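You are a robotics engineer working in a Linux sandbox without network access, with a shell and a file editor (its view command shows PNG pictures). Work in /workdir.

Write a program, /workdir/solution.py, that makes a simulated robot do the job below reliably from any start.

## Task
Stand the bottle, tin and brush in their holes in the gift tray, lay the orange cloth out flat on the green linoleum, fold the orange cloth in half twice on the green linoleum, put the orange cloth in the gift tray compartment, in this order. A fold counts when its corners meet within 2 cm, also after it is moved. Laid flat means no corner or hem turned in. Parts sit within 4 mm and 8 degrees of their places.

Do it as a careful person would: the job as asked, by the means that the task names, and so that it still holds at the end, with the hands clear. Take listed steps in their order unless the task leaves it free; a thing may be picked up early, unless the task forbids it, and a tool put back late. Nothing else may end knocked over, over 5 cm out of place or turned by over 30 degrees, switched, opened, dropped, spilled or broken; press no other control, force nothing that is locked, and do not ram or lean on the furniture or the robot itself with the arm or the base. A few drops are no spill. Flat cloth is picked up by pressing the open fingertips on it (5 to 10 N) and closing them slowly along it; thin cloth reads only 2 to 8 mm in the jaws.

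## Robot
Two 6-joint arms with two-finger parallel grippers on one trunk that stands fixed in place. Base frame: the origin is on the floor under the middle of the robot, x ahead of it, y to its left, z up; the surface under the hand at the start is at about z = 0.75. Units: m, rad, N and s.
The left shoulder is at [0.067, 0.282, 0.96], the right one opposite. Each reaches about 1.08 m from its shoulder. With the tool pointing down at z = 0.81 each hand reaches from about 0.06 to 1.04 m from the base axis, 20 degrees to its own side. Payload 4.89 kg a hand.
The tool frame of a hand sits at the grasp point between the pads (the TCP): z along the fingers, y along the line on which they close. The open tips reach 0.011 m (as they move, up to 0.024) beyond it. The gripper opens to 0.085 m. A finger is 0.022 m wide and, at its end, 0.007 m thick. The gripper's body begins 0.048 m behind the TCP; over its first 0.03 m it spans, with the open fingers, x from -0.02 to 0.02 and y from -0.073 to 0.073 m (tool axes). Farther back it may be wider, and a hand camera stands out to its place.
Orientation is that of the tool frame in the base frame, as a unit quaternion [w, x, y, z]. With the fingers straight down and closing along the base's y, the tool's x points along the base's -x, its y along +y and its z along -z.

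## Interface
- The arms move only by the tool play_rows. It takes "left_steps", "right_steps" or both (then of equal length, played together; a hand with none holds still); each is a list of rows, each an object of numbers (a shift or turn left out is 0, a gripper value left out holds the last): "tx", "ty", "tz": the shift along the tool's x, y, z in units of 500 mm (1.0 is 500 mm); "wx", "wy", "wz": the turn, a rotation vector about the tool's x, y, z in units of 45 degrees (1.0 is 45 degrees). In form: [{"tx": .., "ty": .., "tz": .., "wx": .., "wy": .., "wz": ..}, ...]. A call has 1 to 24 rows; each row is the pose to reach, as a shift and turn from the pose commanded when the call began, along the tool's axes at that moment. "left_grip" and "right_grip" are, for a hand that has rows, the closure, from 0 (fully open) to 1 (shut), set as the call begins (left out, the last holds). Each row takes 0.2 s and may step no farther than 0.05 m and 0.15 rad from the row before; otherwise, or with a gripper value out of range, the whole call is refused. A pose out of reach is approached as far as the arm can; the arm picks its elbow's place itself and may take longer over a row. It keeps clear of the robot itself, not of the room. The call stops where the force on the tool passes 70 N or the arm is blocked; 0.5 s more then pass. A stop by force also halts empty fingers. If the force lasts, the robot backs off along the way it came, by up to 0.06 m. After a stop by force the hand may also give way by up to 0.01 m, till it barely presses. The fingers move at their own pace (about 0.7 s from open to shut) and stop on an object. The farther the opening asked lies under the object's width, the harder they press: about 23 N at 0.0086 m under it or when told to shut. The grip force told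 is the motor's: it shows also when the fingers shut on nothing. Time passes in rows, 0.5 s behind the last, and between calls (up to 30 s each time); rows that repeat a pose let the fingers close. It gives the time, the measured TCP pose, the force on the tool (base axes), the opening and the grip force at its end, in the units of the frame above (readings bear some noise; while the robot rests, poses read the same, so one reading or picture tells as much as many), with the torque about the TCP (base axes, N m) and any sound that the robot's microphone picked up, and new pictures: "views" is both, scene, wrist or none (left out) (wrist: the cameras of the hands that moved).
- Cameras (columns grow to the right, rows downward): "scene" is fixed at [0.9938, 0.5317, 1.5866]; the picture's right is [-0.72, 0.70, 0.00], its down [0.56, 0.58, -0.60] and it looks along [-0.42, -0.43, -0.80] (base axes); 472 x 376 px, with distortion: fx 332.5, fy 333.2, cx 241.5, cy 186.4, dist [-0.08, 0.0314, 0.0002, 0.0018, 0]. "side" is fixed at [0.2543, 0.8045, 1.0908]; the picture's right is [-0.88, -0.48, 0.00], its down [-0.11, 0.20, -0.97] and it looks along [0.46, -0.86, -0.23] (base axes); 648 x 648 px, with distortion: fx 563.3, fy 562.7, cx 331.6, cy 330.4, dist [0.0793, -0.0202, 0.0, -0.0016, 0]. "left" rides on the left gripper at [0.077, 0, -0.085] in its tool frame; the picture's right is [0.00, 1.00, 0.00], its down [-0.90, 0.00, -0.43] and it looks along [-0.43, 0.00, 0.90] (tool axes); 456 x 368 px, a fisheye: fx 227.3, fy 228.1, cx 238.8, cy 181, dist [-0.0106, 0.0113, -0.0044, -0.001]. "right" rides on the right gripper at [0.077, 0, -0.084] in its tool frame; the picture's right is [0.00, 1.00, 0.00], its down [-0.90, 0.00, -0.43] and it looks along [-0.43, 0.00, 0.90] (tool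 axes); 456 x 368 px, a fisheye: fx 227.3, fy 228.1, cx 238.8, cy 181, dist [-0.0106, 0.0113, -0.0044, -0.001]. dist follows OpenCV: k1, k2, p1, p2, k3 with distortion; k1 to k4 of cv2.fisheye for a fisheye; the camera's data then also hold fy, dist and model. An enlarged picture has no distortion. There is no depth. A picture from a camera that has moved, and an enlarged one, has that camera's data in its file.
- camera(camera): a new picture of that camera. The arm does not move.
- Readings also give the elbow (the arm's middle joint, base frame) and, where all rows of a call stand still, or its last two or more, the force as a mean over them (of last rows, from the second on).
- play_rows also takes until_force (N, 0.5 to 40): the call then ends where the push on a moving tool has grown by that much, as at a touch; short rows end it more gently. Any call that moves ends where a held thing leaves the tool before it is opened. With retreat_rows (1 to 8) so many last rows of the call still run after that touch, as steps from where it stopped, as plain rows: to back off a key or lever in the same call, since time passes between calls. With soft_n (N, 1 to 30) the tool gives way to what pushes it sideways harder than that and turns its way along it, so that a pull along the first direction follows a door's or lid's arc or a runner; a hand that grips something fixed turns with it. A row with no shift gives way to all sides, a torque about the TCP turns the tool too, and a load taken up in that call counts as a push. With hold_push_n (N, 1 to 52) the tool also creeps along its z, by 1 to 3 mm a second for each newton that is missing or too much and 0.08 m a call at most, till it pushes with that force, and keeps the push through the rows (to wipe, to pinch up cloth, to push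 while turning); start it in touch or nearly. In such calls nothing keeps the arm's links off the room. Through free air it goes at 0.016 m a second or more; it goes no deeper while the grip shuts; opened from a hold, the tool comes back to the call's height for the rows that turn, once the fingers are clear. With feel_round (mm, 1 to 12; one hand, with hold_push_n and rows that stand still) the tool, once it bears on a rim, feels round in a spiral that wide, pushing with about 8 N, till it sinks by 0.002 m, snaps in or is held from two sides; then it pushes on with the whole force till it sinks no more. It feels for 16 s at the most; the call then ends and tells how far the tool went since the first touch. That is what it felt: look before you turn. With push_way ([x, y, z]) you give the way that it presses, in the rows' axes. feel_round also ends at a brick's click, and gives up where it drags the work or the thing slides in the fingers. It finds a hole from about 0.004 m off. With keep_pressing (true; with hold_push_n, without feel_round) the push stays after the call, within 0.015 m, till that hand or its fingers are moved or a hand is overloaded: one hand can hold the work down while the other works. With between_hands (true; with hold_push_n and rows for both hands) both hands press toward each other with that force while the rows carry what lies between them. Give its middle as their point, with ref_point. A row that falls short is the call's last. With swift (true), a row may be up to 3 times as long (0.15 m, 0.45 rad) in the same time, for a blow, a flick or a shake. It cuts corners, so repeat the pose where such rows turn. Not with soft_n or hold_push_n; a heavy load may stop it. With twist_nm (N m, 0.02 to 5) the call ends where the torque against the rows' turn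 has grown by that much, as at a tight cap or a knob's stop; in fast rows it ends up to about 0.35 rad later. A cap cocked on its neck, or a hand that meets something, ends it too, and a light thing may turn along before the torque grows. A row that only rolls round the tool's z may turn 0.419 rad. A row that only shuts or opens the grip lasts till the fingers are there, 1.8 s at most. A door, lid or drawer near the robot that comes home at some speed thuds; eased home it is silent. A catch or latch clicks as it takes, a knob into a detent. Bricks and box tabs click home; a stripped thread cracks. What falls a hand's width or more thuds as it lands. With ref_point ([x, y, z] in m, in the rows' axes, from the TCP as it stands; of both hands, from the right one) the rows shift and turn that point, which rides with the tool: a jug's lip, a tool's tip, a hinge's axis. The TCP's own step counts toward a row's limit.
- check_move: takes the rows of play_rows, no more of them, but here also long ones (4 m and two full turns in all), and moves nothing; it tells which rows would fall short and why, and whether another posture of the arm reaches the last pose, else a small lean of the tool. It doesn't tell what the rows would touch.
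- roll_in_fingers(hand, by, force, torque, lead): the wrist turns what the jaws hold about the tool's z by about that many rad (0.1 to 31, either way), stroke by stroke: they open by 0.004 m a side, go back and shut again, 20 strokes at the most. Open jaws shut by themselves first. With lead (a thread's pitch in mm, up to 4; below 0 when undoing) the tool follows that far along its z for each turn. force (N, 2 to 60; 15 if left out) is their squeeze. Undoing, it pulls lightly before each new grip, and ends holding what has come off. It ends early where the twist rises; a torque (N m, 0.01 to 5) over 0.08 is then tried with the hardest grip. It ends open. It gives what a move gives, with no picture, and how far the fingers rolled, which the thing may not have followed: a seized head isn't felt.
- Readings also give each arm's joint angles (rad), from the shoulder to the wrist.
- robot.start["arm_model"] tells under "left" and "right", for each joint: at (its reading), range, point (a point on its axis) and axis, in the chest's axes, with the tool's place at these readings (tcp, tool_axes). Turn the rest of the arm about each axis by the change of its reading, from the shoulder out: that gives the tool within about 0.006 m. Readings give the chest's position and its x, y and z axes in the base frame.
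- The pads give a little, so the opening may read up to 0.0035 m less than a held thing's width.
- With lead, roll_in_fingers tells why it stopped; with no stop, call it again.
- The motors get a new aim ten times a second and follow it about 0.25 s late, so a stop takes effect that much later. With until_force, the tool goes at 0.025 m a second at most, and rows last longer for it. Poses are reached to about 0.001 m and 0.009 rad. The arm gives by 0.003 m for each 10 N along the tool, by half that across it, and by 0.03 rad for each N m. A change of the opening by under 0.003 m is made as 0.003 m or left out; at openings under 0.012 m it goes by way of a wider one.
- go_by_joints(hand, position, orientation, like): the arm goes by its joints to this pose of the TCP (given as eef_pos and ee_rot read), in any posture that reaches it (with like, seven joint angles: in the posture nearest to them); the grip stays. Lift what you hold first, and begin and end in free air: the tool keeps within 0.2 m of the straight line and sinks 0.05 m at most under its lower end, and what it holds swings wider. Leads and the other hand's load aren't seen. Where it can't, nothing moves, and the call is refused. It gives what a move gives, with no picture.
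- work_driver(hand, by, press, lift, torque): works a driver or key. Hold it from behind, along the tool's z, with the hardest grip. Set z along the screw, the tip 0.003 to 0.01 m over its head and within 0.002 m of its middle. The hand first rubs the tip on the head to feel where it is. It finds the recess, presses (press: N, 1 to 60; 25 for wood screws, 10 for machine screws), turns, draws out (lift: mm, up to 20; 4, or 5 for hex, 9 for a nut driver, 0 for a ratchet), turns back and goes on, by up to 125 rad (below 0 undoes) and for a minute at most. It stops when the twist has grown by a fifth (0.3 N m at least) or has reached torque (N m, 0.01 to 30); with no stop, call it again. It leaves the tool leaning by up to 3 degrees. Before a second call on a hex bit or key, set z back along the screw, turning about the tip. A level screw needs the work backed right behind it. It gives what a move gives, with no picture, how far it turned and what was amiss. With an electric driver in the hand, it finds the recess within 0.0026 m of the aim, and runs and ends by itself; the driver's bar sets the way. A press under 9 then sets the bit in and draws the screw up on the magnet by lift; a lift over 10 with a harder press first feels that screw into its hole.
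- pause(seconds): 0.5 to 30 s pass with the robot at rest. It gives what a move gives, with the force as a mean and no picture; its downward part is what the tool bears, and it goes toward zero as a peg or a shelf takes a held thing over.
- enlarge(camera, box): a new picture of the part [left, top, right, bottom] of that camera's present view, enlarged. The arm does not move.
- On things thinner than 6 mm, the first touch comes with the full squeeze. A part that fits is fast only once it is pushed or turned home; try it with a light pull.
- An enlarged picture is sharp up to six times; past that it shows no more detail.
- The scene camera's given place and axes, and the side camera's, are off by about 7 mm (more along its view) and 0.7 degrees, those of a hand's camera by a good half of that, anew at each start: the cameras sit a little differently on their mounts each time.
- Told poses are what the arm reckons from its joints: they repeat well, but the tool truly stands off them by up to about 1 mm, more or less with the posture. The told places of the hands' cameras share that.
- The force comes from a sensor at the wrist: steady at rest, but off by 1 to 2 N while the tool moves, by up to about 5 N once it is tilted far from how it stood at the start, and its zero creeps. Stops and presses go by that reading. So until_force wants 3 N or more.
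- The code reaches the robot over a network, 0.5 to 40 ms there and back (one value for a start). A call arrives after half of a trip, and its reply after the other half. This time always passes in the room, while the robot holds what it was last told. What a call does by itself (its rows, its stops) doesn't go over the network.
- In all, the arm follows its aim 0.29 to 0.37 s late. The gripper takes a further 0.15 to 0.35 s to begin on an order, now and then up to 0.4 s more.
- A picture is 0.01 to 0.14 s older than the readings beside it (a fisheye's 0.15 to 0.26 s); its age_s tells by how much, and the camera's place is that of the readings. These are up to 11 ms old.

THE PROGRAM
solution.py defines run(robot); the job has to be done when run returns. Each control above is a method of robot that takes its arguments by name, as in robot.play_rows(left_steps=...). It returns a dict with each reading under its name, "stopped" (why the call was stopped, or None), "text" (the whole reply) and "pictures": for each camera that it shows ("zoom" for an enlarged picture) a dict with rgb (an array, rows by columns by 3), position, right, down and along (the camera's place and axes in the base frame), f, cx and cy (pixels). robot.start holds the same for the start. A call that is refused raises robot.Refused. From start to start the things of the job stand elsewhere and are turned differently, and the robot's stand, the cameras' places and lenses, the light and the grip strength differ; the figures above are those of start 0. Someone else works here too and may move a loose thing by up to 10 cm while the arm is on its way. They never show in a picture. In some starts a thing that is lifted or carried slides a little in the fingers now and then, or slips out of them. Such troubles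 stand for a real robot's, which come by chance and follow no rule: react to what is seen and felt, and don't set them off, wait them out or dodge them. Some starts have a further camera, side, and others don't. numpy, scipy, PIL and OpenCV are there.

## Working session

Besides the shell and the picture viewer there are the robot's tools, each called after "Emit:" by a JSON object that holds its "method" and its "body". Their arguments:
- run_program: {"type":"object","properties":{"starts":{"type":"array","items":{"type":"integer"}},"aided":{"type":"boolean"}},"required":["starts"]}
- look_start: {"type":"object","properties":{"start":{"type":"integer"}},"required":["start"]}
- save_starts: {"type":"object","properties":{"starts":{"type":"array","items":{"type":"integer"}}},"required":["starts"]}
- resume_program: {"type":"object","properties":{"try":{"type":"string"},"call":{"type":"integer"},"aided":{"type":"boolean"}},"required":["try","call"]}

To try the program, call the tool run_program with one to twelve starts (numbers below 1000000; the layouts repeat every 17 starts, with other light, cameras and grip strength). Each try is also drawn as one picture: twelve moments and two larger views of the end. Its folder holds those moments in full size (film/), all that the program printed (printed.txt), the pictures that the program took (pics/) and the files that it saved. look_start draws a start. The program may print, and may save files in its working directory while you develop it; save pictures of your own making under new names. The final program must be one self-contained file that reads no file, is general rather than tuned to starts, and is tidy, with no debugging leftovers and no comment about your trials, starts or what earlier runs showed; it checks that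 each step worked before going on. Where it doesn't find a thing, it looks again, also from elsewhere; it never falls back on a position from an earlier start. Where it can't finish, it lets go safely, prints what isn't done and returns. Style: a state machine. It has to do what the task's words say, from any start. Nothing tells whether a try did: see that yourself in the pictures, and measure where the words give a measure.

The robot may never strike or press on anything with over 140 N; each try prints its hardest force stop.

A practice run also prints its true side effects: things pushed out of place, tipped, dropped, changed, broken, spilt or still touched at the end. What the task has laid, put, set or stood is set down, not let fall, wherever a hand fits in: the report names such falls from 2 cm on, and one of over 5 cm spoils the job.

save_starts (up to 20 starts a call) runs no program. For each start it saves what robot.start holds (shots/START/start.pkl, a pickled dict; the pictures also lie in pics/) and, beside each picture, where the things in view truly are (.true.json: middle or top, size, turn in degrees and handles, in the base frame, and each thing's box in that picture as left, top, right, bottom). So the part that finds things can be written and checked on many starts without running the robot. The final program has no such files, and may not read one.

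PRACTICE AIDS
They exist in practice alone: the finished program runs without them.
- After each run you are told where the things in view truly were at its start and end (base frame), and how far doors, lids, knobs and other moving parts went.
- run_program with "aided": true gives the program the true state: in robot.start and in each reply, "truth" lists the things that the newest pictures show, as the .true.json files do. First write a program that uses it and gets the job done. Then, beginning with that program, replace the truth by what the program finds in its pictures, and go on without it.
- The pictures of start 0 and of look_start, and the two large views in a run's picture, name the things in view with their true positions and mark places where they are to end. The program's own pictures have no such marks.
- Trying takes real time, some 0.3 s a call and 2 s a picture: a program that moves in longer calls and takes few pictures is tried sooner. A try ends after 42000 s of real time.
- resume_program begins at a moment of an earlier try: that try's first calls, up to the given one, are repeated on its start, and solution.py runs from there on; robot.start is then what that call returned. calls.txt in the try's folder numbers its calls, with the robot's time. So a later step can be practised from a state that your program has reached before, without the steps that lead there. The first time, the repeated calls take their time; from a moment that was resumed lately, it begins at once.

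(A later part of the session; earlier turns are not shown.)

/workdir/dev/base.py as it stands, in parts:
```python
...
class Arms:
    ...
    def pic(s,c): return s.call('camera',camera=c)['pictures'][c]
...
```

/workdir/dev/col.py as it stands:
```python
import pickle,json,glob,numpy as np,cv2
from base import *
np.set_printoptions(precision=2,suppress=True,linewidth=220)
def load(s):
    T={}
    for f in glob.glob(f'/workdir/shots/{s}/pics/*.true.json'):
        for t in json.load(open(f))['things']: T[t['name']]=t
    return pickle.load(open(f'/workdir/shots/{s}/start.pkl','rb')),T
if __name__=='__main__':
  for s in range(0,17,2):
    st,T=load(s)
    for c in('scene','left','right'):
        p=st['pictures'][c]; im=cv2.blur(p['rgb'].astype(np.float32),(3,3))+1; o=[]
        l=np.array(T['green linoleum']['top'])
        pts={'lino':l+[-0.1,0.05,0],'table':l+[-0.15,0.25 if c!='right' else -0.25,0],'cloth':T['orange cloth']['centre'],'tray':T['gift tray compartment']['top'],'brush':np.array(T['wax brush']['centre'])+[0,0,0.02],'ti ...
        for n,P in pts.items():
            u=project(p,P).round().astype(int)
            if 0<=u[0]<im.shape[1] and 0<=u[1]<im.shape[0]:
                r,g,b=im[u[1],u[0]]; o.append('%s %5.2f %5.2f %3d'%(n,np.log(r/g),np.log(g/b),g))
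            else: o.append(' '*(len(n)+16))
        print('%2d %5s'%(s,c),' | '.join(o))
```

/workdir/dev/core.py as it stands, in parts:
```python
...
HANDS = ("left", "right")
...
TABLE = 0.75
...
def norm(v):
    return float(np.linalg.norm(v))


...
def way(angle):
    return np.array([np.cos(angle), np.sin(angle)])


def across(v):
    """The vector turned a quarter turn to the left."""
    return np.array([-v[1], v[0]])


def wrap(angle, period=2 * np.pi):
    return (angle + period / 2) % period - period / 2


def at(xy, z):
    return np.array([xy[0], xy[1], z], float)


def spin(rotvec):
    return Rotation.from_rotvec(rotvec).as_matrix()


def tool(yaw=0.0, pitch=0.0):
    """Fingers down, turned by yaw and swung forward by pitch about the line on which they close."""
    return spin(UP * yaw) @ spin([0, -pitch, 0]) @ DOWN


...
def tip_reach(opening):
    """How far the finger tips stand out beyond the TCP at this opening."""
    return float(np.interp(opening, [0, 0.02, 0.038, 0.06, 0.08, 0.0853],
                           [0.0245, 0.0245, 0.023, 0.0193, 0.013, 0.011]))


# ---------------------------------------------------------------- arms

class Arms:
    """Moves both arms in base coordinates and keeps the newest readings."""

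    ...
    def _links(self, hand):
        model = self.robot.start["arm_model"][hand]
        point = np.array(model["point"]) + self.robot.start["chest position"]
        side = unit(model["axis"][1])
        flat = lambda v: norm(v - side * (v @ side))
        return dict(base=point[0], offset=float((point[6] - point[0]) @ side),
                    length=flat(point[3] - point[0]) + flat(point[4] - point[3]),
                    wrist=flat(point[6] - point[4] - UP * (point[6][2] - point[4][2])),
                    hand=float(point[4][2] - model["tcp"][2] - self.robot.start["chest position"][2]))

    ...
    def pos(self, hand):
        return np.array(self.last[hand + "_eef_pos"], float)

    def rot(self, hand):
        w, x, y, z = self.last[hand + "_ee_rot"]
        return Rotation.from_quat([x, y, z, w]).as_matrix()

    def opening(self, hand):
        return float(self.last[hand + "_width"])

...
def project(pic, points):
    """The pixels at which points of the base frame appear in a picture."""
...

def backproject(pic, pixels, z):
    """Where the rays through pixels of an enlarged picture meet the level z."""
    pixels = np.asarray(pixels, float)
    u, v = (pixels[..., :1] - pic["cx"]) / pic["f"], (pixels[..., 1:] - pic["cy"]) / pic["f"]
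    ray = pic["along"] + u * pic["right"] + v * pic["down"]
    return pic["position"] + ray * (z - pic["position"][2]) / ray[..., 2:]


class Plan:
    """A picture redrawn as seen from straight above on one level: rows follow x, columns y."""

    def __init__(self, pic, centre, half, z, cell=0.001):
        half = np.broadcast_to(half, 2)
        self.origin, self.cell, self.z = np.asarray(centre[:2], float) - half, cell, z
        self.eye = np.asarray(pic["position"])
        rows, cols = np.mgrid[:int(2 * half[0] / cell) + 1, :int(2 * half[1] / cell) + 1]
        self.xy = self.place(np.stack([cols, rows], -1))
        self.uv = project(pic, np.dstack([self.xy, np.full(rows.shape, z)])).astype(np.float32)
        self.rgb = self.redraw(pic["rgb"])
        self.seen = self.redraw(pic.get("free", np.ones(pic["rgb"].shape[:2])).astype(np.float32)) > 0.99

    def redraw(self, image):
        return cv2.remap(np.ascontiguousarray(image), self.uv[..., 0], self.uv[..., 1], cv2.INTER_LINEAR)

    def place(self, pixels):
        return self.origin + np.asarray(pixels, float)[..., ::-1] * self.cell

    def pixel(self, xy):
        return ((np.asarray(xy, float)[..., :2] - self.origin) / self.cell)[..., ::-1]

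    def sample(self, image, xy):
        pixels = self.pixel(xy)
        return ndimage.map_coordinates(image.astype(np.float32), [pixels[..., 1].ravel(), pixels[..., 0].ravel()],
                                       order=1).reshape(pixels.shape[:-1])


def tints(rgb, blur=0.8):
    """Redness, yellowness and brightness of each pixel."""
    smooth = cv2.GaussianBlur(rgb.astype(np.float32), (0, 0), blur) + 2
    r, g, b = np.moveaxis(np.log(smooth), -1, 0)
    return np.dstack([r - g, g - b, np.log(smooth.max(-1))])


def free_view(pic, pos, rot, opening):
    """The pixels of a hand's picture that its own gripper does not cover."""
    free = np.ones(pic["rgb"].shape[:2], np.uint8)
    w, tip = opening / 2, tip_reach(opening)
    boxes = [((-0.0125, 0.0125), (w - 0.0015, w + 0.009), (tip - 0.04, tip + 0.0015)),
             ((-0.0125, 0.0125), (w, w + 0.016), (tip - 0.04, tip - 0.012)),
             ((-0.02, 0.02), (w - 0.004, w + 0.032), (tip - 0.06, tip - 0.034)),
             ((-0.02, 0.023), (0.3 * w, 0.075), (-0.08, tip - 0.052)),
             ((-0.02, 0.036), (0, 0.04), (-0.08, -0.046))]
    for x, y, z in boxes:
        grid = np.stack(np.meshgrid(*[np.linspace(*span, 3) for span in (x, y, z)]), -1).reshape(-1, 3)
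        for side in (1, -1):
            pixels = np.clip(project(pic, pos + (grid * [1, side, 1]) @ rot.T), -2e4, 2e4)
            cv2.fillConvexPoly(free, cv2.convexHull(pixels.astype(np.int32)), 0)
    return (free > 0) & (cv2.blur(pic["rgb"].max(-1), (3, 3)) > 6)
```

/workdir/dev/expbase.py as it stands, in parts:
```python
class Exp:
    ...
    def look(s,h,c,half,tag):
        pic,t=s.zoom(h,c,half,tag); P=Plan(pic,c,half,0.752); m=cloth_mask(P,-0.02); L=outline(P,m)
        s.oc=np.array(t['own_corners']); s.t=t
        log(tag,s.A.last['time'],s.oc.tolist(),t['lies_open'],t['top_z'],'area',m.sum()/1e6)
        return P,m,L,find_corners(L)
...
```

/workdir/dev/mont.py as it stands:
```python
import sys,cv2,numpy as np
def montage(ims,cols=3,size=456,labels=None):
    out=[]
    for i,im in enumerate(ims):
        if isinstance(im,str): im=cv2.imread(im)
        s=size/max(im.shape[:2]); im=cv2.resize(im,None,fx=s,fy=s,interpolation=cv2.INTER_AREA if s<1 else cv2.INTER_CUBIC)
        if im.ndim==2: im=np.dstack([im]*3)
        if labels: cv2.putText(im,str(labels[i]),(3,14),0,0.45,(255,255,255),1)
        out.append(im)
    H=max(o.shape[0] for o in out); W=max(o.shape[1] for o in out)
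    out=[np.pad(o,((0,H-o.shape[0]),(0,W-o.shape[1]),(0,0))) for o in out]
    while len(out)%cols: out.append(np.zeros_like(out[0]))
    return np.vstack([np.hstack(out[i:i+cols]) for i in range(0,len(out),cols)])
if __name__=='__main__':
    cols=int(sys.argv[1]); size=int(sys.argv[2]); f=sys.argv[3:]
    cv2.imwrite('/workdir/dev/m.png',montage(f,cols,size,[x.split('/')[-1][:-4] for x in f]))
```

View /workdir/dev/m.png

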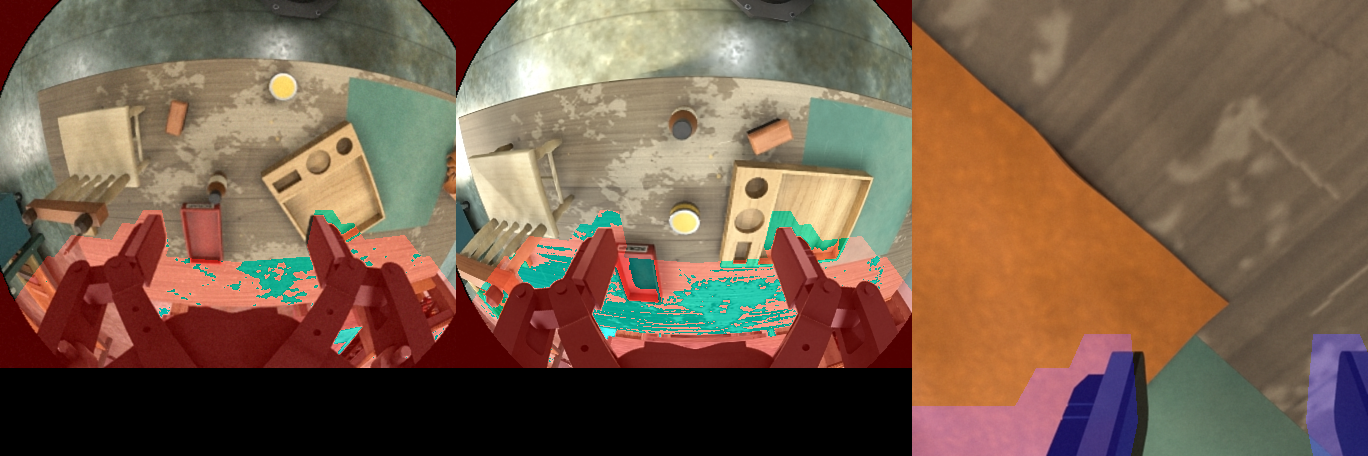

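```bash
cd /workdir/dev; export PYTHONPATH=$PYTHONPATH:/workdir/dev:/workdir; python3 - <<'E'
s=open('core.py').read()
a=s.index('    boxes = [(('); b=s.index('    for x, y, z in boxes')
s=s[:a]+s[b:]
s=s.replace('''    w, tip = opening / 2, tip_reach(opening)
    for x, y, z in boxes:
        grid = np.stack(np.meshgrid(*[np.linspace(*span, 3) for span in (x, y, z)]), -1).reshape(-1, 3)
''','''    for box in gripper_boxes(opening):
        grid = lattice(np.array(box) + [-0.002, 0.002])
''')
s=s.replace('''

# ---------------------------------------------------------------- arms
''','''

def gripper_boxes(opening):
    """One half of the gripper as boxes: spans along the tool's x, y and z."""
    w, tip = opening / 2, tip_reach(opening)
    return [((-0.011, 0.011), (w, w + 0.007), (tip - 0.04, tip)),
            ((-0.011, 0.011), (w, w + 0.015), (tip - 0.04, tip - 0.018)),
            ((-0.018, 0.018), (w, w + 0.030), (tip - 0.06, tip - 0.040)),
            ((-0.02, 0.02), (0, max(0.062, w + 0.031)), (-0.078, -0.048))]


def lattice(spans, spacing=0.01):
    axes = [np.linspace(low, high, int((high - low) / spacing) + 2) for low, high in spans]
    return np.stack(np.meshgrid(*axes), -1).reshape(-1, len(spans))


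# ---------------------------------------------------------------- arms
''')
a=s.index('def backproject'); b=s.index('class Plan')
s=s[:a]+s[b:]
open('core.py','w').write(s)
E
cat > calib.py <<'E'


# ---------------------------------------------------------------- hand cameras

AXES = ("right", "down", "along")


def remounted(pic, fix):
    """The picture with its camera shifted by fix[:3] and turned by fix[3:], both in the axes of its tool."""
    turn = pic["tool"] @ spin(fix[3:]) @ pic["tool"].T
    return dict(pic, position=pic["position"] + pic["tool"] @ fix[:3], **{a: turn @ pic[a] for a in AXES})


def crest(before, top, after):
    """Where a parabola through three values has its top, counted from the middle one."""
    return 0.5 * (before - after) / (before - 2 * top + after - 1e-9)


def table_matches(one, other, centre, half):
    """Pairs of places at which two pictures show the same mark on the table."""
    plans = [Plan(pic, centre, half, TABLE) for pic in (one, other)]
    greys = [cv2.cvtColor(plan.rgb, cv2.COLOR_RGB2GRAY).astype(np.float32) for plan in plans]
    greys = [cv2.GaussianBlur(g, (0, 0), 0.8) - cv2.GaussianBlur(g, (0, 0), 5) for g in greys]
    size, roam = 12, 20
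    usable = (tints(plans[0].rgb)[..., 0] < 0.4) & (plans[0].rgb.max(-1) > 60) & plans[0].seen & plans[1].seen
    usable = ndimage.minimum_filter(usable, 2 * size + 5)
    usable[:size + roam] = usable[-size - roam:] = usable[:, :size + roam] = usable[:, -size - roam:] = False
    marks = cv2.goodFeaturesToTrack(greys[0], 150, 0.005, 10, mask=usable.astype(np.uint8), blockSize=15)
    pairs = []
    for col, row in ([] if marks is None else marks[:, 0].astype(int)):
        patch, field = [g[row - r:row + r + 1, col - r:col + r + 1] for g, r in zip(greys, (size, size + roam))]
        score = cv2.matchTemplate(field, patch, cv2.TM_CCOEFF_NORMED)
        i, j = np.unravel_index(np.argmax(score), score.shape)
        if score[i, j] > 0.8 and 0 < min(i, j) and max(i, j) < 2 * roam:
            shift = np.array([j + crest(*score[i, j - 1:j + 2]), i + crest(*score[i - 1:i + 2, j])]) - roam
            pairs.append([at(plans[0].place(np.array([col, row]) + d), TABLE) for d in (0, shift)])
    return np.array(pairs).reshape(-1, 2, 3)


def mount_error(pics, centre, half):
    """How a hand's camera is off its told place, from pictures of one piece of table at several turns."""
    links = [(a, b, table_matches(a, b, centre, half)) for i, a in enumerate(pics) for b in pics[:i]]
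    spread = np.array([0.003] * 3 + [0.006] * 3)

    def landed(pic, points, fix):
        eye = pic["position"] + pic["tool"] @ fix[:3]
        rays = (points - pic["position"]) @ pic["tool"] @ spin(fix[3:]).T @ pic["tool"].T
        return (eye + rays * (TABLE - eye[2]) / rays[:, 2:])[:, :2]

    def gaps(fix):
        return np.vstack([landed(a, pairs[:, 0], fix) - landed(b, pairs[:, 1], fix) for a, b, pairs in links])

    best = np.zeros(6)
    if len(gaps(best)) < 30:
        return best, 0
    for scale in np.repeat([0.01, 0.004, 0.002, 0.001], 4):
        weight = 1 / (1 + np.sum(gaps(best) ** 2, 1, keepdims=True) / scale ** 2)
        best = least_squares(lambda fix: np.r_[(gaps(fix) * weight).ravel() / 0.001, fix / spread],
                             best, x_scale=spread, max_nfev=3).x
    return best, int(np.sum(np.linalg.norm(gaps(best), axis=1) < 0.001))
E
cat > things.py <<'E'


# ---------------------------------------------------------------- things

LINO = 0.19
TRAY_TOP = TABLE + 0.03
TRAY_HALF = (0.103, 0.136)
COMPARTMENT = ((0.0, 0.0335), (0.0965, 0.0965))
HOLES = {"bottle": ((-0.069, -0.099), 0.0183), "tin": ((-0.0072, -0.099), 0.026),
         "brush": ((0.0655, -0.099), (0.028, 0.0135))}

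# Redness, yellowness and brightness over those of the linoleum, and how far each may stray.
COLOURS = {
    "lino": ((0.0, 0.0, -0.05), (0.11, 0.09, 0.5)),
    "oak": ((0.47, 0.19, 0.33), (0.09, 0.09, 0.3)),
    "cap": ((0.32, -0.09, -0.6), (0.1, 0.085, 0.42)),
    "glass": ((0.80, 0.52, -0.55), (0.18, 0.28, 0.45)),
    "lid": ((0.42, 0.56, 0.45), (0.16, 0.24, 0.35)),
    "handle": ((0.66, 0.20, 0.25), (0.11, 0.14, 0.32)),
    "seat": ((0.38, 0.10, 0.24), (0.06, 0.08, 0.2)),
    "walnut": ((0.68, 0.24, -0.2), (0.16, 0.18, 0.45)),
    "scrap": ((1.1, -0.03, 0.0), (0.35, 0.14, 0.5)),
}


def outside(points, size, middle=(0, 0)):
    """How far points lie outside a circle (size: its radius) or a rectangle (size: half of its sides)."""
    d = np.asarray(points) - middle
    if np.isscalar(size):
        return np.linalg.norm(d, axis=-1) - size
    d = np.abs(d) - size
    return np.linalg.norm(np.maximum(d, 0), axis=-1) + np.minimum(d.max(-1), 0)


def rim(size, middle=(0, 0), spacing=0.002):
    """Points on such a circle or rectangle, and the ways that lead out of it there."""
    if np.isscalar(size):
        normals = way(np.linspace(0, 2 * np.pi, int(2 * np.pi * size / spacing), endpoint=False)).T
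        return middle + size * normals, normals
    points, normals = [], []
    for n in np.array([[1, 0], [0, 1], [-1, 0], [0, -1]]):
        length = abs(across(n) @ size)
        for t in np.linspace(-0.85, 0.85, int(1.7 * length / spacing)):
            points.append(middle + n * size + across(n) * length * t)
            normals.append(n)
    return np.array(points), np.array(normals, float)


class Pose:
    """A place and a turn on the table."""

    def __init__(self, xy, yaw=0.0):
        self.xy, self.yaw = np.array(xy[:2], float), float(yaw)
        self.axes = np.array([way(yaw), across(way(yaw))])

    def world(self, points):
        return self.xy + np.asarray(points) @ self.axes

    def local(self, points):
        return (np.asarray(points)[..., :2] - self.xy) @ self.axes.T


# What a thing shows from above: (height, colour, size, middle, band of distances from its rim, weight).
LOOKS = {
    "lino": [(0, "lino", (LINO, LINO), (0, 0), (-0.03, 0), 1), (0, "lino", (LINO, LINO), (0, 0), (0, 0.02), -1)],
    "tray": [(0.03, "oak", TRAY_HALF, (0, 0), (-1, 0), 1), (0.03, "oak", TRAY_HALF, (0, 0), (0.003, 0.03), -0.7)],
    "bottle": [(0.089, "cap", 0.0105, (0, 0), (-1, -0.002), 0.65), (0.089, "cap", 0.0105, (0, 0), (0.003, 0.008), -0.5),
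               (0.06, "glass", 0.0175, (0, 0), (-0.006, 0), 0.6)],
    "tin": [(0.03, "lid", 0.02, (0, 0), (-1, -0.001), 1), (0.03, "lid", 0.02, (0, 0), (0.002, 0.012), -0.8)],
    "brush": [(0.038, "handle", (0.03, 0.014), (0, 0), (-1, -0.001), 1),
              (0.038, "handle", (0.03, 0.014), (0, 0), (0.003, 0.012), -0.9)],
    "scrap": [(0.025, "scrap", (0.0425, 0.0825), (0, 0), (-1, 0), 1),
              (0.025, "scrap", (0.0425, 0.0825), (0, 0), (0.003, 0.02), -0.7)],
    "chair": [(0.091, "seat", (0.078, 0.05), (0, -0.02), (-1, 0), 0.6),
              (0.091, "seat", (0.078, 0.07), (0, 0), (0.005, 0.02), -0.3),
              (0.222, "walnut", (0.078, 0.01), (0, 0.05), (-1, 0), 0.6),
              (0.222, "walnut", (0.078, 0.01), (0, 0.05), (0.015, 0.03), -0.3)],
}
TURNS = {"lino": [0], "bottle": [0], "tin": [0], "tray": range(0, 180, 4), "brush": range(0, 180, 10),
         "scrap": range(0, 180, 10), "chair": range(0, 360, 10)}


def likeness(pic, colour):
    middle, stray = COLOURS[colour]
    d = (tints(pic["rgb"], 0.6) - pic["lino"] - middle) / stray
    return (1 / (1 + np.sum(d ** 4, -1))).astype(np.float32)


def locate(name, pics, centre, half, base=TABLE, cell=0.002):
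    """The pose within half of centre at which the pictures best show this thing, and how well (up to about 1)."""
    reach = int(max(norm(size) + norm(middle) + band[1] for _, _, size, middle, band, _ in LOOKS[name]) / cell) + 1
    span = np.asarray(half) + reach * cell
    maps = {}
    for height, colour in {look[:2] for look in LOOKS[name]}:
        plans = [Plan(pic, centre, span, base + height, cell) for pic in pics]
        total = sum(plan.redraw(likeness(pic, colour)) * plan.seen for plan, pic in zip(plans, pics))
        maps[height, colour] = ((total + 0.025) / (sum(plan.seen for plan in plans) + 0.1)).astype(np.float32)
    grid = np.moveaxis(np.mgrid[-reach:reach + 1, -reach:reach + 1], 0, -1) * cell
    best = (-1.0, None)
    for yaw in np.radians(TURNS[name]):
        points, score = Pose((0, 0), yaw).local(grid), 0
        for height, colour, size, middle, band, weight in LOOKS[name]:
            d = outside(points, size, middle)
            kernel = ((band[0] <= d) & (d <= band[1])).astype(np.float32)
            score = score + weight * cv2.matchTemplate(maps[height, colour], kernel / kernel.sum(), cv2.TM_CCORR)
        row, col = np.unravel_index(np.argmax(score), score.shape)
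        if score[row, col] > best[0]:
            best = (float(score[row, col]), Pose(plans[0].place([col + reach, row + reach]), yaw))
    return best[1], best[0]


def tray_edges():
    rims = [rim(size, middle) for middle, size in HOLES.values()]
    rims.append(rim(COMPARTMENT[1], COMPARTMENT[0], 0.008))
    points, normals = rim(TRAY_HALF, spacing=0.008)
    return np.vstack([p for p, _ in rims] + [points]), np.vstack([-n for _, n in rims] + [normals])


# Edges on a thing's top: height, points, the ways in which the picture falls off there, and the tints that fall.
EDGES = {
    "tray": (0.03, *tray_edges(), (0, 0, 1)),
    "bottle": (0.089, *rim(0.0105, spacing=0.001), (-1, -0.7, 0)),
    "tin": (0.03, *rim(0.02), (0, 1, 0)),
    "brush": (0.035, *rim((0.03, 0.014), spacing=0.0015), (1.5, 0.5, 0)),
}


def fit_edges(name, pic, pose, base=TABLE, searches=(0.006, 0.003, 0.0015)):
    """Draws a pose onto the thing's edges in a picture; also gives the share of the edges in view that agree."""
    height, points, normals, mix = EDGES[name]
    image = tints(pic["rgb"], 0.7) @ np.array(mix, np.float32)
    free = pic["free"].astype(np.float32)
    turns = len(TURNS[name]) > 1
    for search in np.repeat(searches, 2):
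        steps = np.arange(-search - 0.001, search + 0.0011, 0.00025)
        out = normals @ pose.axes
        xy = pose.world(points)[:, None] + out[:, None] * steps[:, None]
        uv = project(pic, np.dstack([xy, np.full(xy.shape[:2], base + height)])).astype(np.float32)
        profile, seen = [cv2.remap(im, uv[..., 0], uv[..., 1], cv2.INTER_LINEAR) for im in (image, free)]
        fall = (profile[:, :-8] - profile[:, 8:] + profile[:, 2:-6] - profile[:, 6:-2]) / 1.5
        seen = seen.min(1) > 0.99
        if seen.sum() < 20:
            return pose, 0.0
        found = np.argmax(fall, 1)
        gap, strong = steps[found + 4], seen & (fall.max(1) > 0.06)
        arm = pose.world(points) - pose.xy
        slope = np.c_[out, turns * (arm[:, 0] * out[:, 1] - arm[:, 1] * out[:, 0])]
        move = np.zeros(3)
        for scale in (search, search / 2, search / 4, search / 4):
            weight = strong / (1 + ((gap - slope @ move) / scale) ** 2)
            move = np.linalg.lstsq(slope * weight[:, None], gap * weight, rcond=1e-6)[0]
        pose = Pose(pose.xy + move[:2], pose.yaw + move[2])
    return pose, float(np.sum(strong & (np.abs(gap - slope @ move) < 0.001)) / seen.sum())


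def lino_tint(pic, centre, half):
    """The tints of the largest evenly green patch on the table."""
    plan = Plan(pic, centre, half, TABLE, 0.004)
    tint = plan.redraw(tints(pic["rgb"]))
    green = np.clip(0.1 - tint[..., 0], 0, 0.4) * (tint[..., 1] > -0.05) * plan.seen
    row, col = np.unravel_index(np.argmax(cv2.blur(green.astype(np.float32), (25, 25))), green.shape)
    patch = tint[max(row - 12, 0):row + 13, max(col - 12, 0):col + 13].reshape(-1, 3)
    return np.median(patch, 0)
E
cat > t7.py <<'E'
from see import *
from col import load
import time
exec(open('core.py').read()+open('calib.py').read()+open('things.py').read())
np.set_printoptions(precision=0,suppress=True,linewidth=220)
class R: pass
N={'tray':'oak gift tray','bottle':'oil bottle','tin':'beeswax tin','brush':'wax brush','scrap':'scrap tray','chair':'doll chair'}
for k in range(17):
    st,T=load(k); r=R(); r.start=st; A=Arms(r); l=np.array(T['green linoleum']['top'][:2]); P=st['pictures']
    t0=time.time()
    for h in HANDS: P[h]['free']=free_view(P[h],A.pos(h),A.rot(h),A.opening(h))
    P['scene']['free']=np.ones(P['scene']['rgb'].shape[:2],bool)
    sc=P['scene']; sc['lino']=lino_tint(sc,(0.75,0.0),(0.3,0.45))
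    p,q=locate('lino',[sc],(0.75,0),(0.2,0.35),cell=0.005); o=[k,'lino',(p.xy-l)*1000,'%.2f'%q]
    for h in HANDS: P[h]['lino']=lino_tint(P[h],p.xy,0.17)
    for n in N:
        big=n in('tray','scrap','chair')
        pics=[P['right']]+([sc] if n in('chair','scrap') else [])
        pp,q=locate(n,pics,p.xy+[0.05,-0.4],(0.3,0.4),cell=0.005 if big else 0.002)
        tr=T.get(N[n]) or dict(centre=l+[0.17,-0.49],yaw=-90)
        if n=='tray':
            f=[fit_edges(n,P['right'],Pose(pp.xy,pp.yaw+a),searches=(0.015,0.008,0.004,0.002)) for a in(0,np.pi)]
            o+=['c',(pp.xy-tr['centre'][:2])*1000,'%.2f/%.2f'%(f[0][1],f[1][1])]; pp=max(f,key=lambda x:x[1])[0]
        o+=[n,(pp.xy-tr['centre'][:2])*1000,'%.2f'%q]
        if len(TURNS[n])>1: o+=['%d°'%np.degrees(wrap(pp.yaw-np.radians(tr['yaw']),np.pi*(1+(n in('tray','chair')))))]
    print(*o,'%.0fs'%(time.time()-t0))
E
python3 t7.py
```

```text
0 lino [  5. -10.] 0.40 c [ 1. -4.] 0.32/0.47 tray [ 0. -4.] 0.53 0° bottle [-1. -1.] 0.76 tin [ 3. -2.] 0.73 brush [3. 2.] 0.81 -4° scrap [0. 0.] 0.71 0° chair [0. 0.] 0.49 0° 2s
1 lino [5. 5.] 0.45 c [-2. -1.] 0.19/0.64 tray [ 1. -2.] 0.49 0° bottle [ 2. -3.] 0.81 tin [ 3. -2.] 0.71 brush [1. 0.] 0.82 4° scrap [ 5. 10.] 0.65 0° chair [10.  0.] 0.66 0° 3s
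2 lino [10.  5.] 0.60 c [-7. -6.] 0.27/0.51 tray [-7. -3.] 0.65 0° bottle [132. 259.] 0.21 tin [-5. -3.] 0.78 brush [-5. -3.] 0.85 0° scrap [ 5. 15.] 0.72 0° chair [-10. -35.] 0.58 9° 3s
3 lino [ 10. -10.] 0.48 c [-6.  0.] 0.40/0.17 tray [-4.  1.] 0.55 0° bottle [-4.  0.] 0.81 tin [-4.  3.] 0.77 brush [-3.  1.] 0.82 4° scrap [5. 5.] 0.60 0° chair [ -5. -10.] 0.50 0° 2s
4 lino [  0. -10.] 0.52 c [ 0. -5.] 0.47/0.53 tray [ 2. -0.] 0.46 -1° bottle [ 2. -2.] 0.80 tin [2. 1.] 0.81 brush [-11.  -8.] 0.14 54° scrap [ 0. -5.] 0.78 0° chair [ 5. 25.] 0.43 9° 2s
5 lino [  5. -30.] 0.47 c [-2.  0.] 0.49/0.25 tray [-2. -3.] 0.45 0° bottle [-5.  0.] 0.80 tin [-3. -3.] 0.81 brush [-3. -2.] 0.82 0° scrap [0. 0.] 0.60 0° chair [  5. -15.] 0.53 0° 2s
6 lino [-20.   0.] 0.48 c [-1. -9.] 0.36/0.40 tray [-1. -4.] 0.33 0° bottle [ 0. -3.] 0.70 tin [ 1. -3.] 0.75 brush [ 0. -2.] 0.80 0° scrap [-25.   0.] 0.67 0° chair [-15. -10.] 0.48 0° 3s
7 lino [0. 5.] 0.50 c [-8. -5.] 0.30/0.46 tray [-5. -2.] 0.45 0° bottle [-5. -1.] 0.83 tin [-3.  0.] 0.79 brush [-3.  0.] 0.83 -4° scrap [-5. 10.] 0.33 0° chair [-5.  5.] 0.67 9° 3s
8 lino [-15.  15.] 0.47 c [-23. -41.] 0.05/0.06 tray [-15. -61.] 0.34 177° bottle [0. 3.] 0.81 tin [2. 7.] 0.77 brush [1. 2.] 0.82 0° scrap [-20.  10.] 0.41 0° chair [-10. -15.] 0.52 9° 3s
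9 lino [ -5. -10.] 0.49 c [-40.   5.] 0.09/0.16 tray [-56.  15.] 0.39 4° bottle [-1.  1.] 0.74 tin [-2. -3.] 0.73 brush [-1. -2.] 0.71 -1° scrap [-50. -45.] 0.21 -90° chair [90. 70.] 0.30 -160° 2s
10 lino [-10.  -5.] 0.57 c [-3. -8.] 0.47/0.14 tray [-0. -6.] 0.44 0° bottle [ 0. -5.] 0.68 tin [ 2. -6.] 0.75 brush [ 2. -5.] 0.81 -4° scrap [0. 0.] 0.71 0° chair [15.  0.] 0.50 9° 1s
11 lino [ 10. -10.] 0.44 c [-6.  0.] 0.34/0.20 tray [-5.  1.] 0.42 0° bottle [0. 3.] 0.78 tin [-1.  2.] 0.76 brush [0. 1.] 0.81 2° scrap [5. 5.] 0.61 0° chair [0. 0.] 0.56 0° 2s
12 lino [15. 10.] 0.42 c [-10. -12.] 0.21/0.41 tray [-6. -8.] 0.50 0° bottle [-4. -5.] 0.83 tin [-2. -7.] 0.69 brush [-4. -7.] 0.81 -3° scrap [10. 20.] 0.63 0° chair [ 15. -10.] 0.57 0° 1s
13 lino [10. 15.] 0.54 c [-4. -1.] 0.14/0.35 tray [-8.  3.] 0.48 0° bottle [-11.   9.] 0.41 tin [-4. -1.] 0.73 brush [-3.  1.] 0.72 6° scrap [ 5. 20.] 0.57 0° chair [-10. 620.] 0.42 -180° 1s
14 lino [-5.  0.] 0.48 c [1. 4.] 0.19/0.61 tray [1. 5.] 0.57 0° bottle [0. 5.] 0.84 tin [2. 6.] 0.79 brush [0. 6.] 0.79 3° scrap [-20.   5.] 0.48 9° chair [340. 575.] 0.39 -109° 2s
15 lino [  0. -10.] 0.43 c [-7. -6.] 0.19/0.42 tray [-6. -4.] 0.40 0° bottle [-2. -6.] 0.79 tin [-3. -4.] 0.77 brush [-2. -3.] 0.75 4° scrap [  0. -10.] 0.65 0° chair [-10. -30.] 0.51 9° 1s
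16 lino [5. 0.] 0.48 c [-1. -2.] 0.15/0.38 tray [-2. -2.] 0.53 0° bottle [-3. -1.] 0.53 tin [-1. -1.] 0.81 brush [0. 0.] 0.81 4° scrap [5. 5.] 0.69 0° chair [ 10. -15.] 0.48 0° 1s
```

```bash
cd /workdir/dev; export PYTHONPATH=$PYTHONPATH:/workdir/dev:/workdir
python3 see.py 007 'kite|wedge' 300 6
```

```text
(no output)
```

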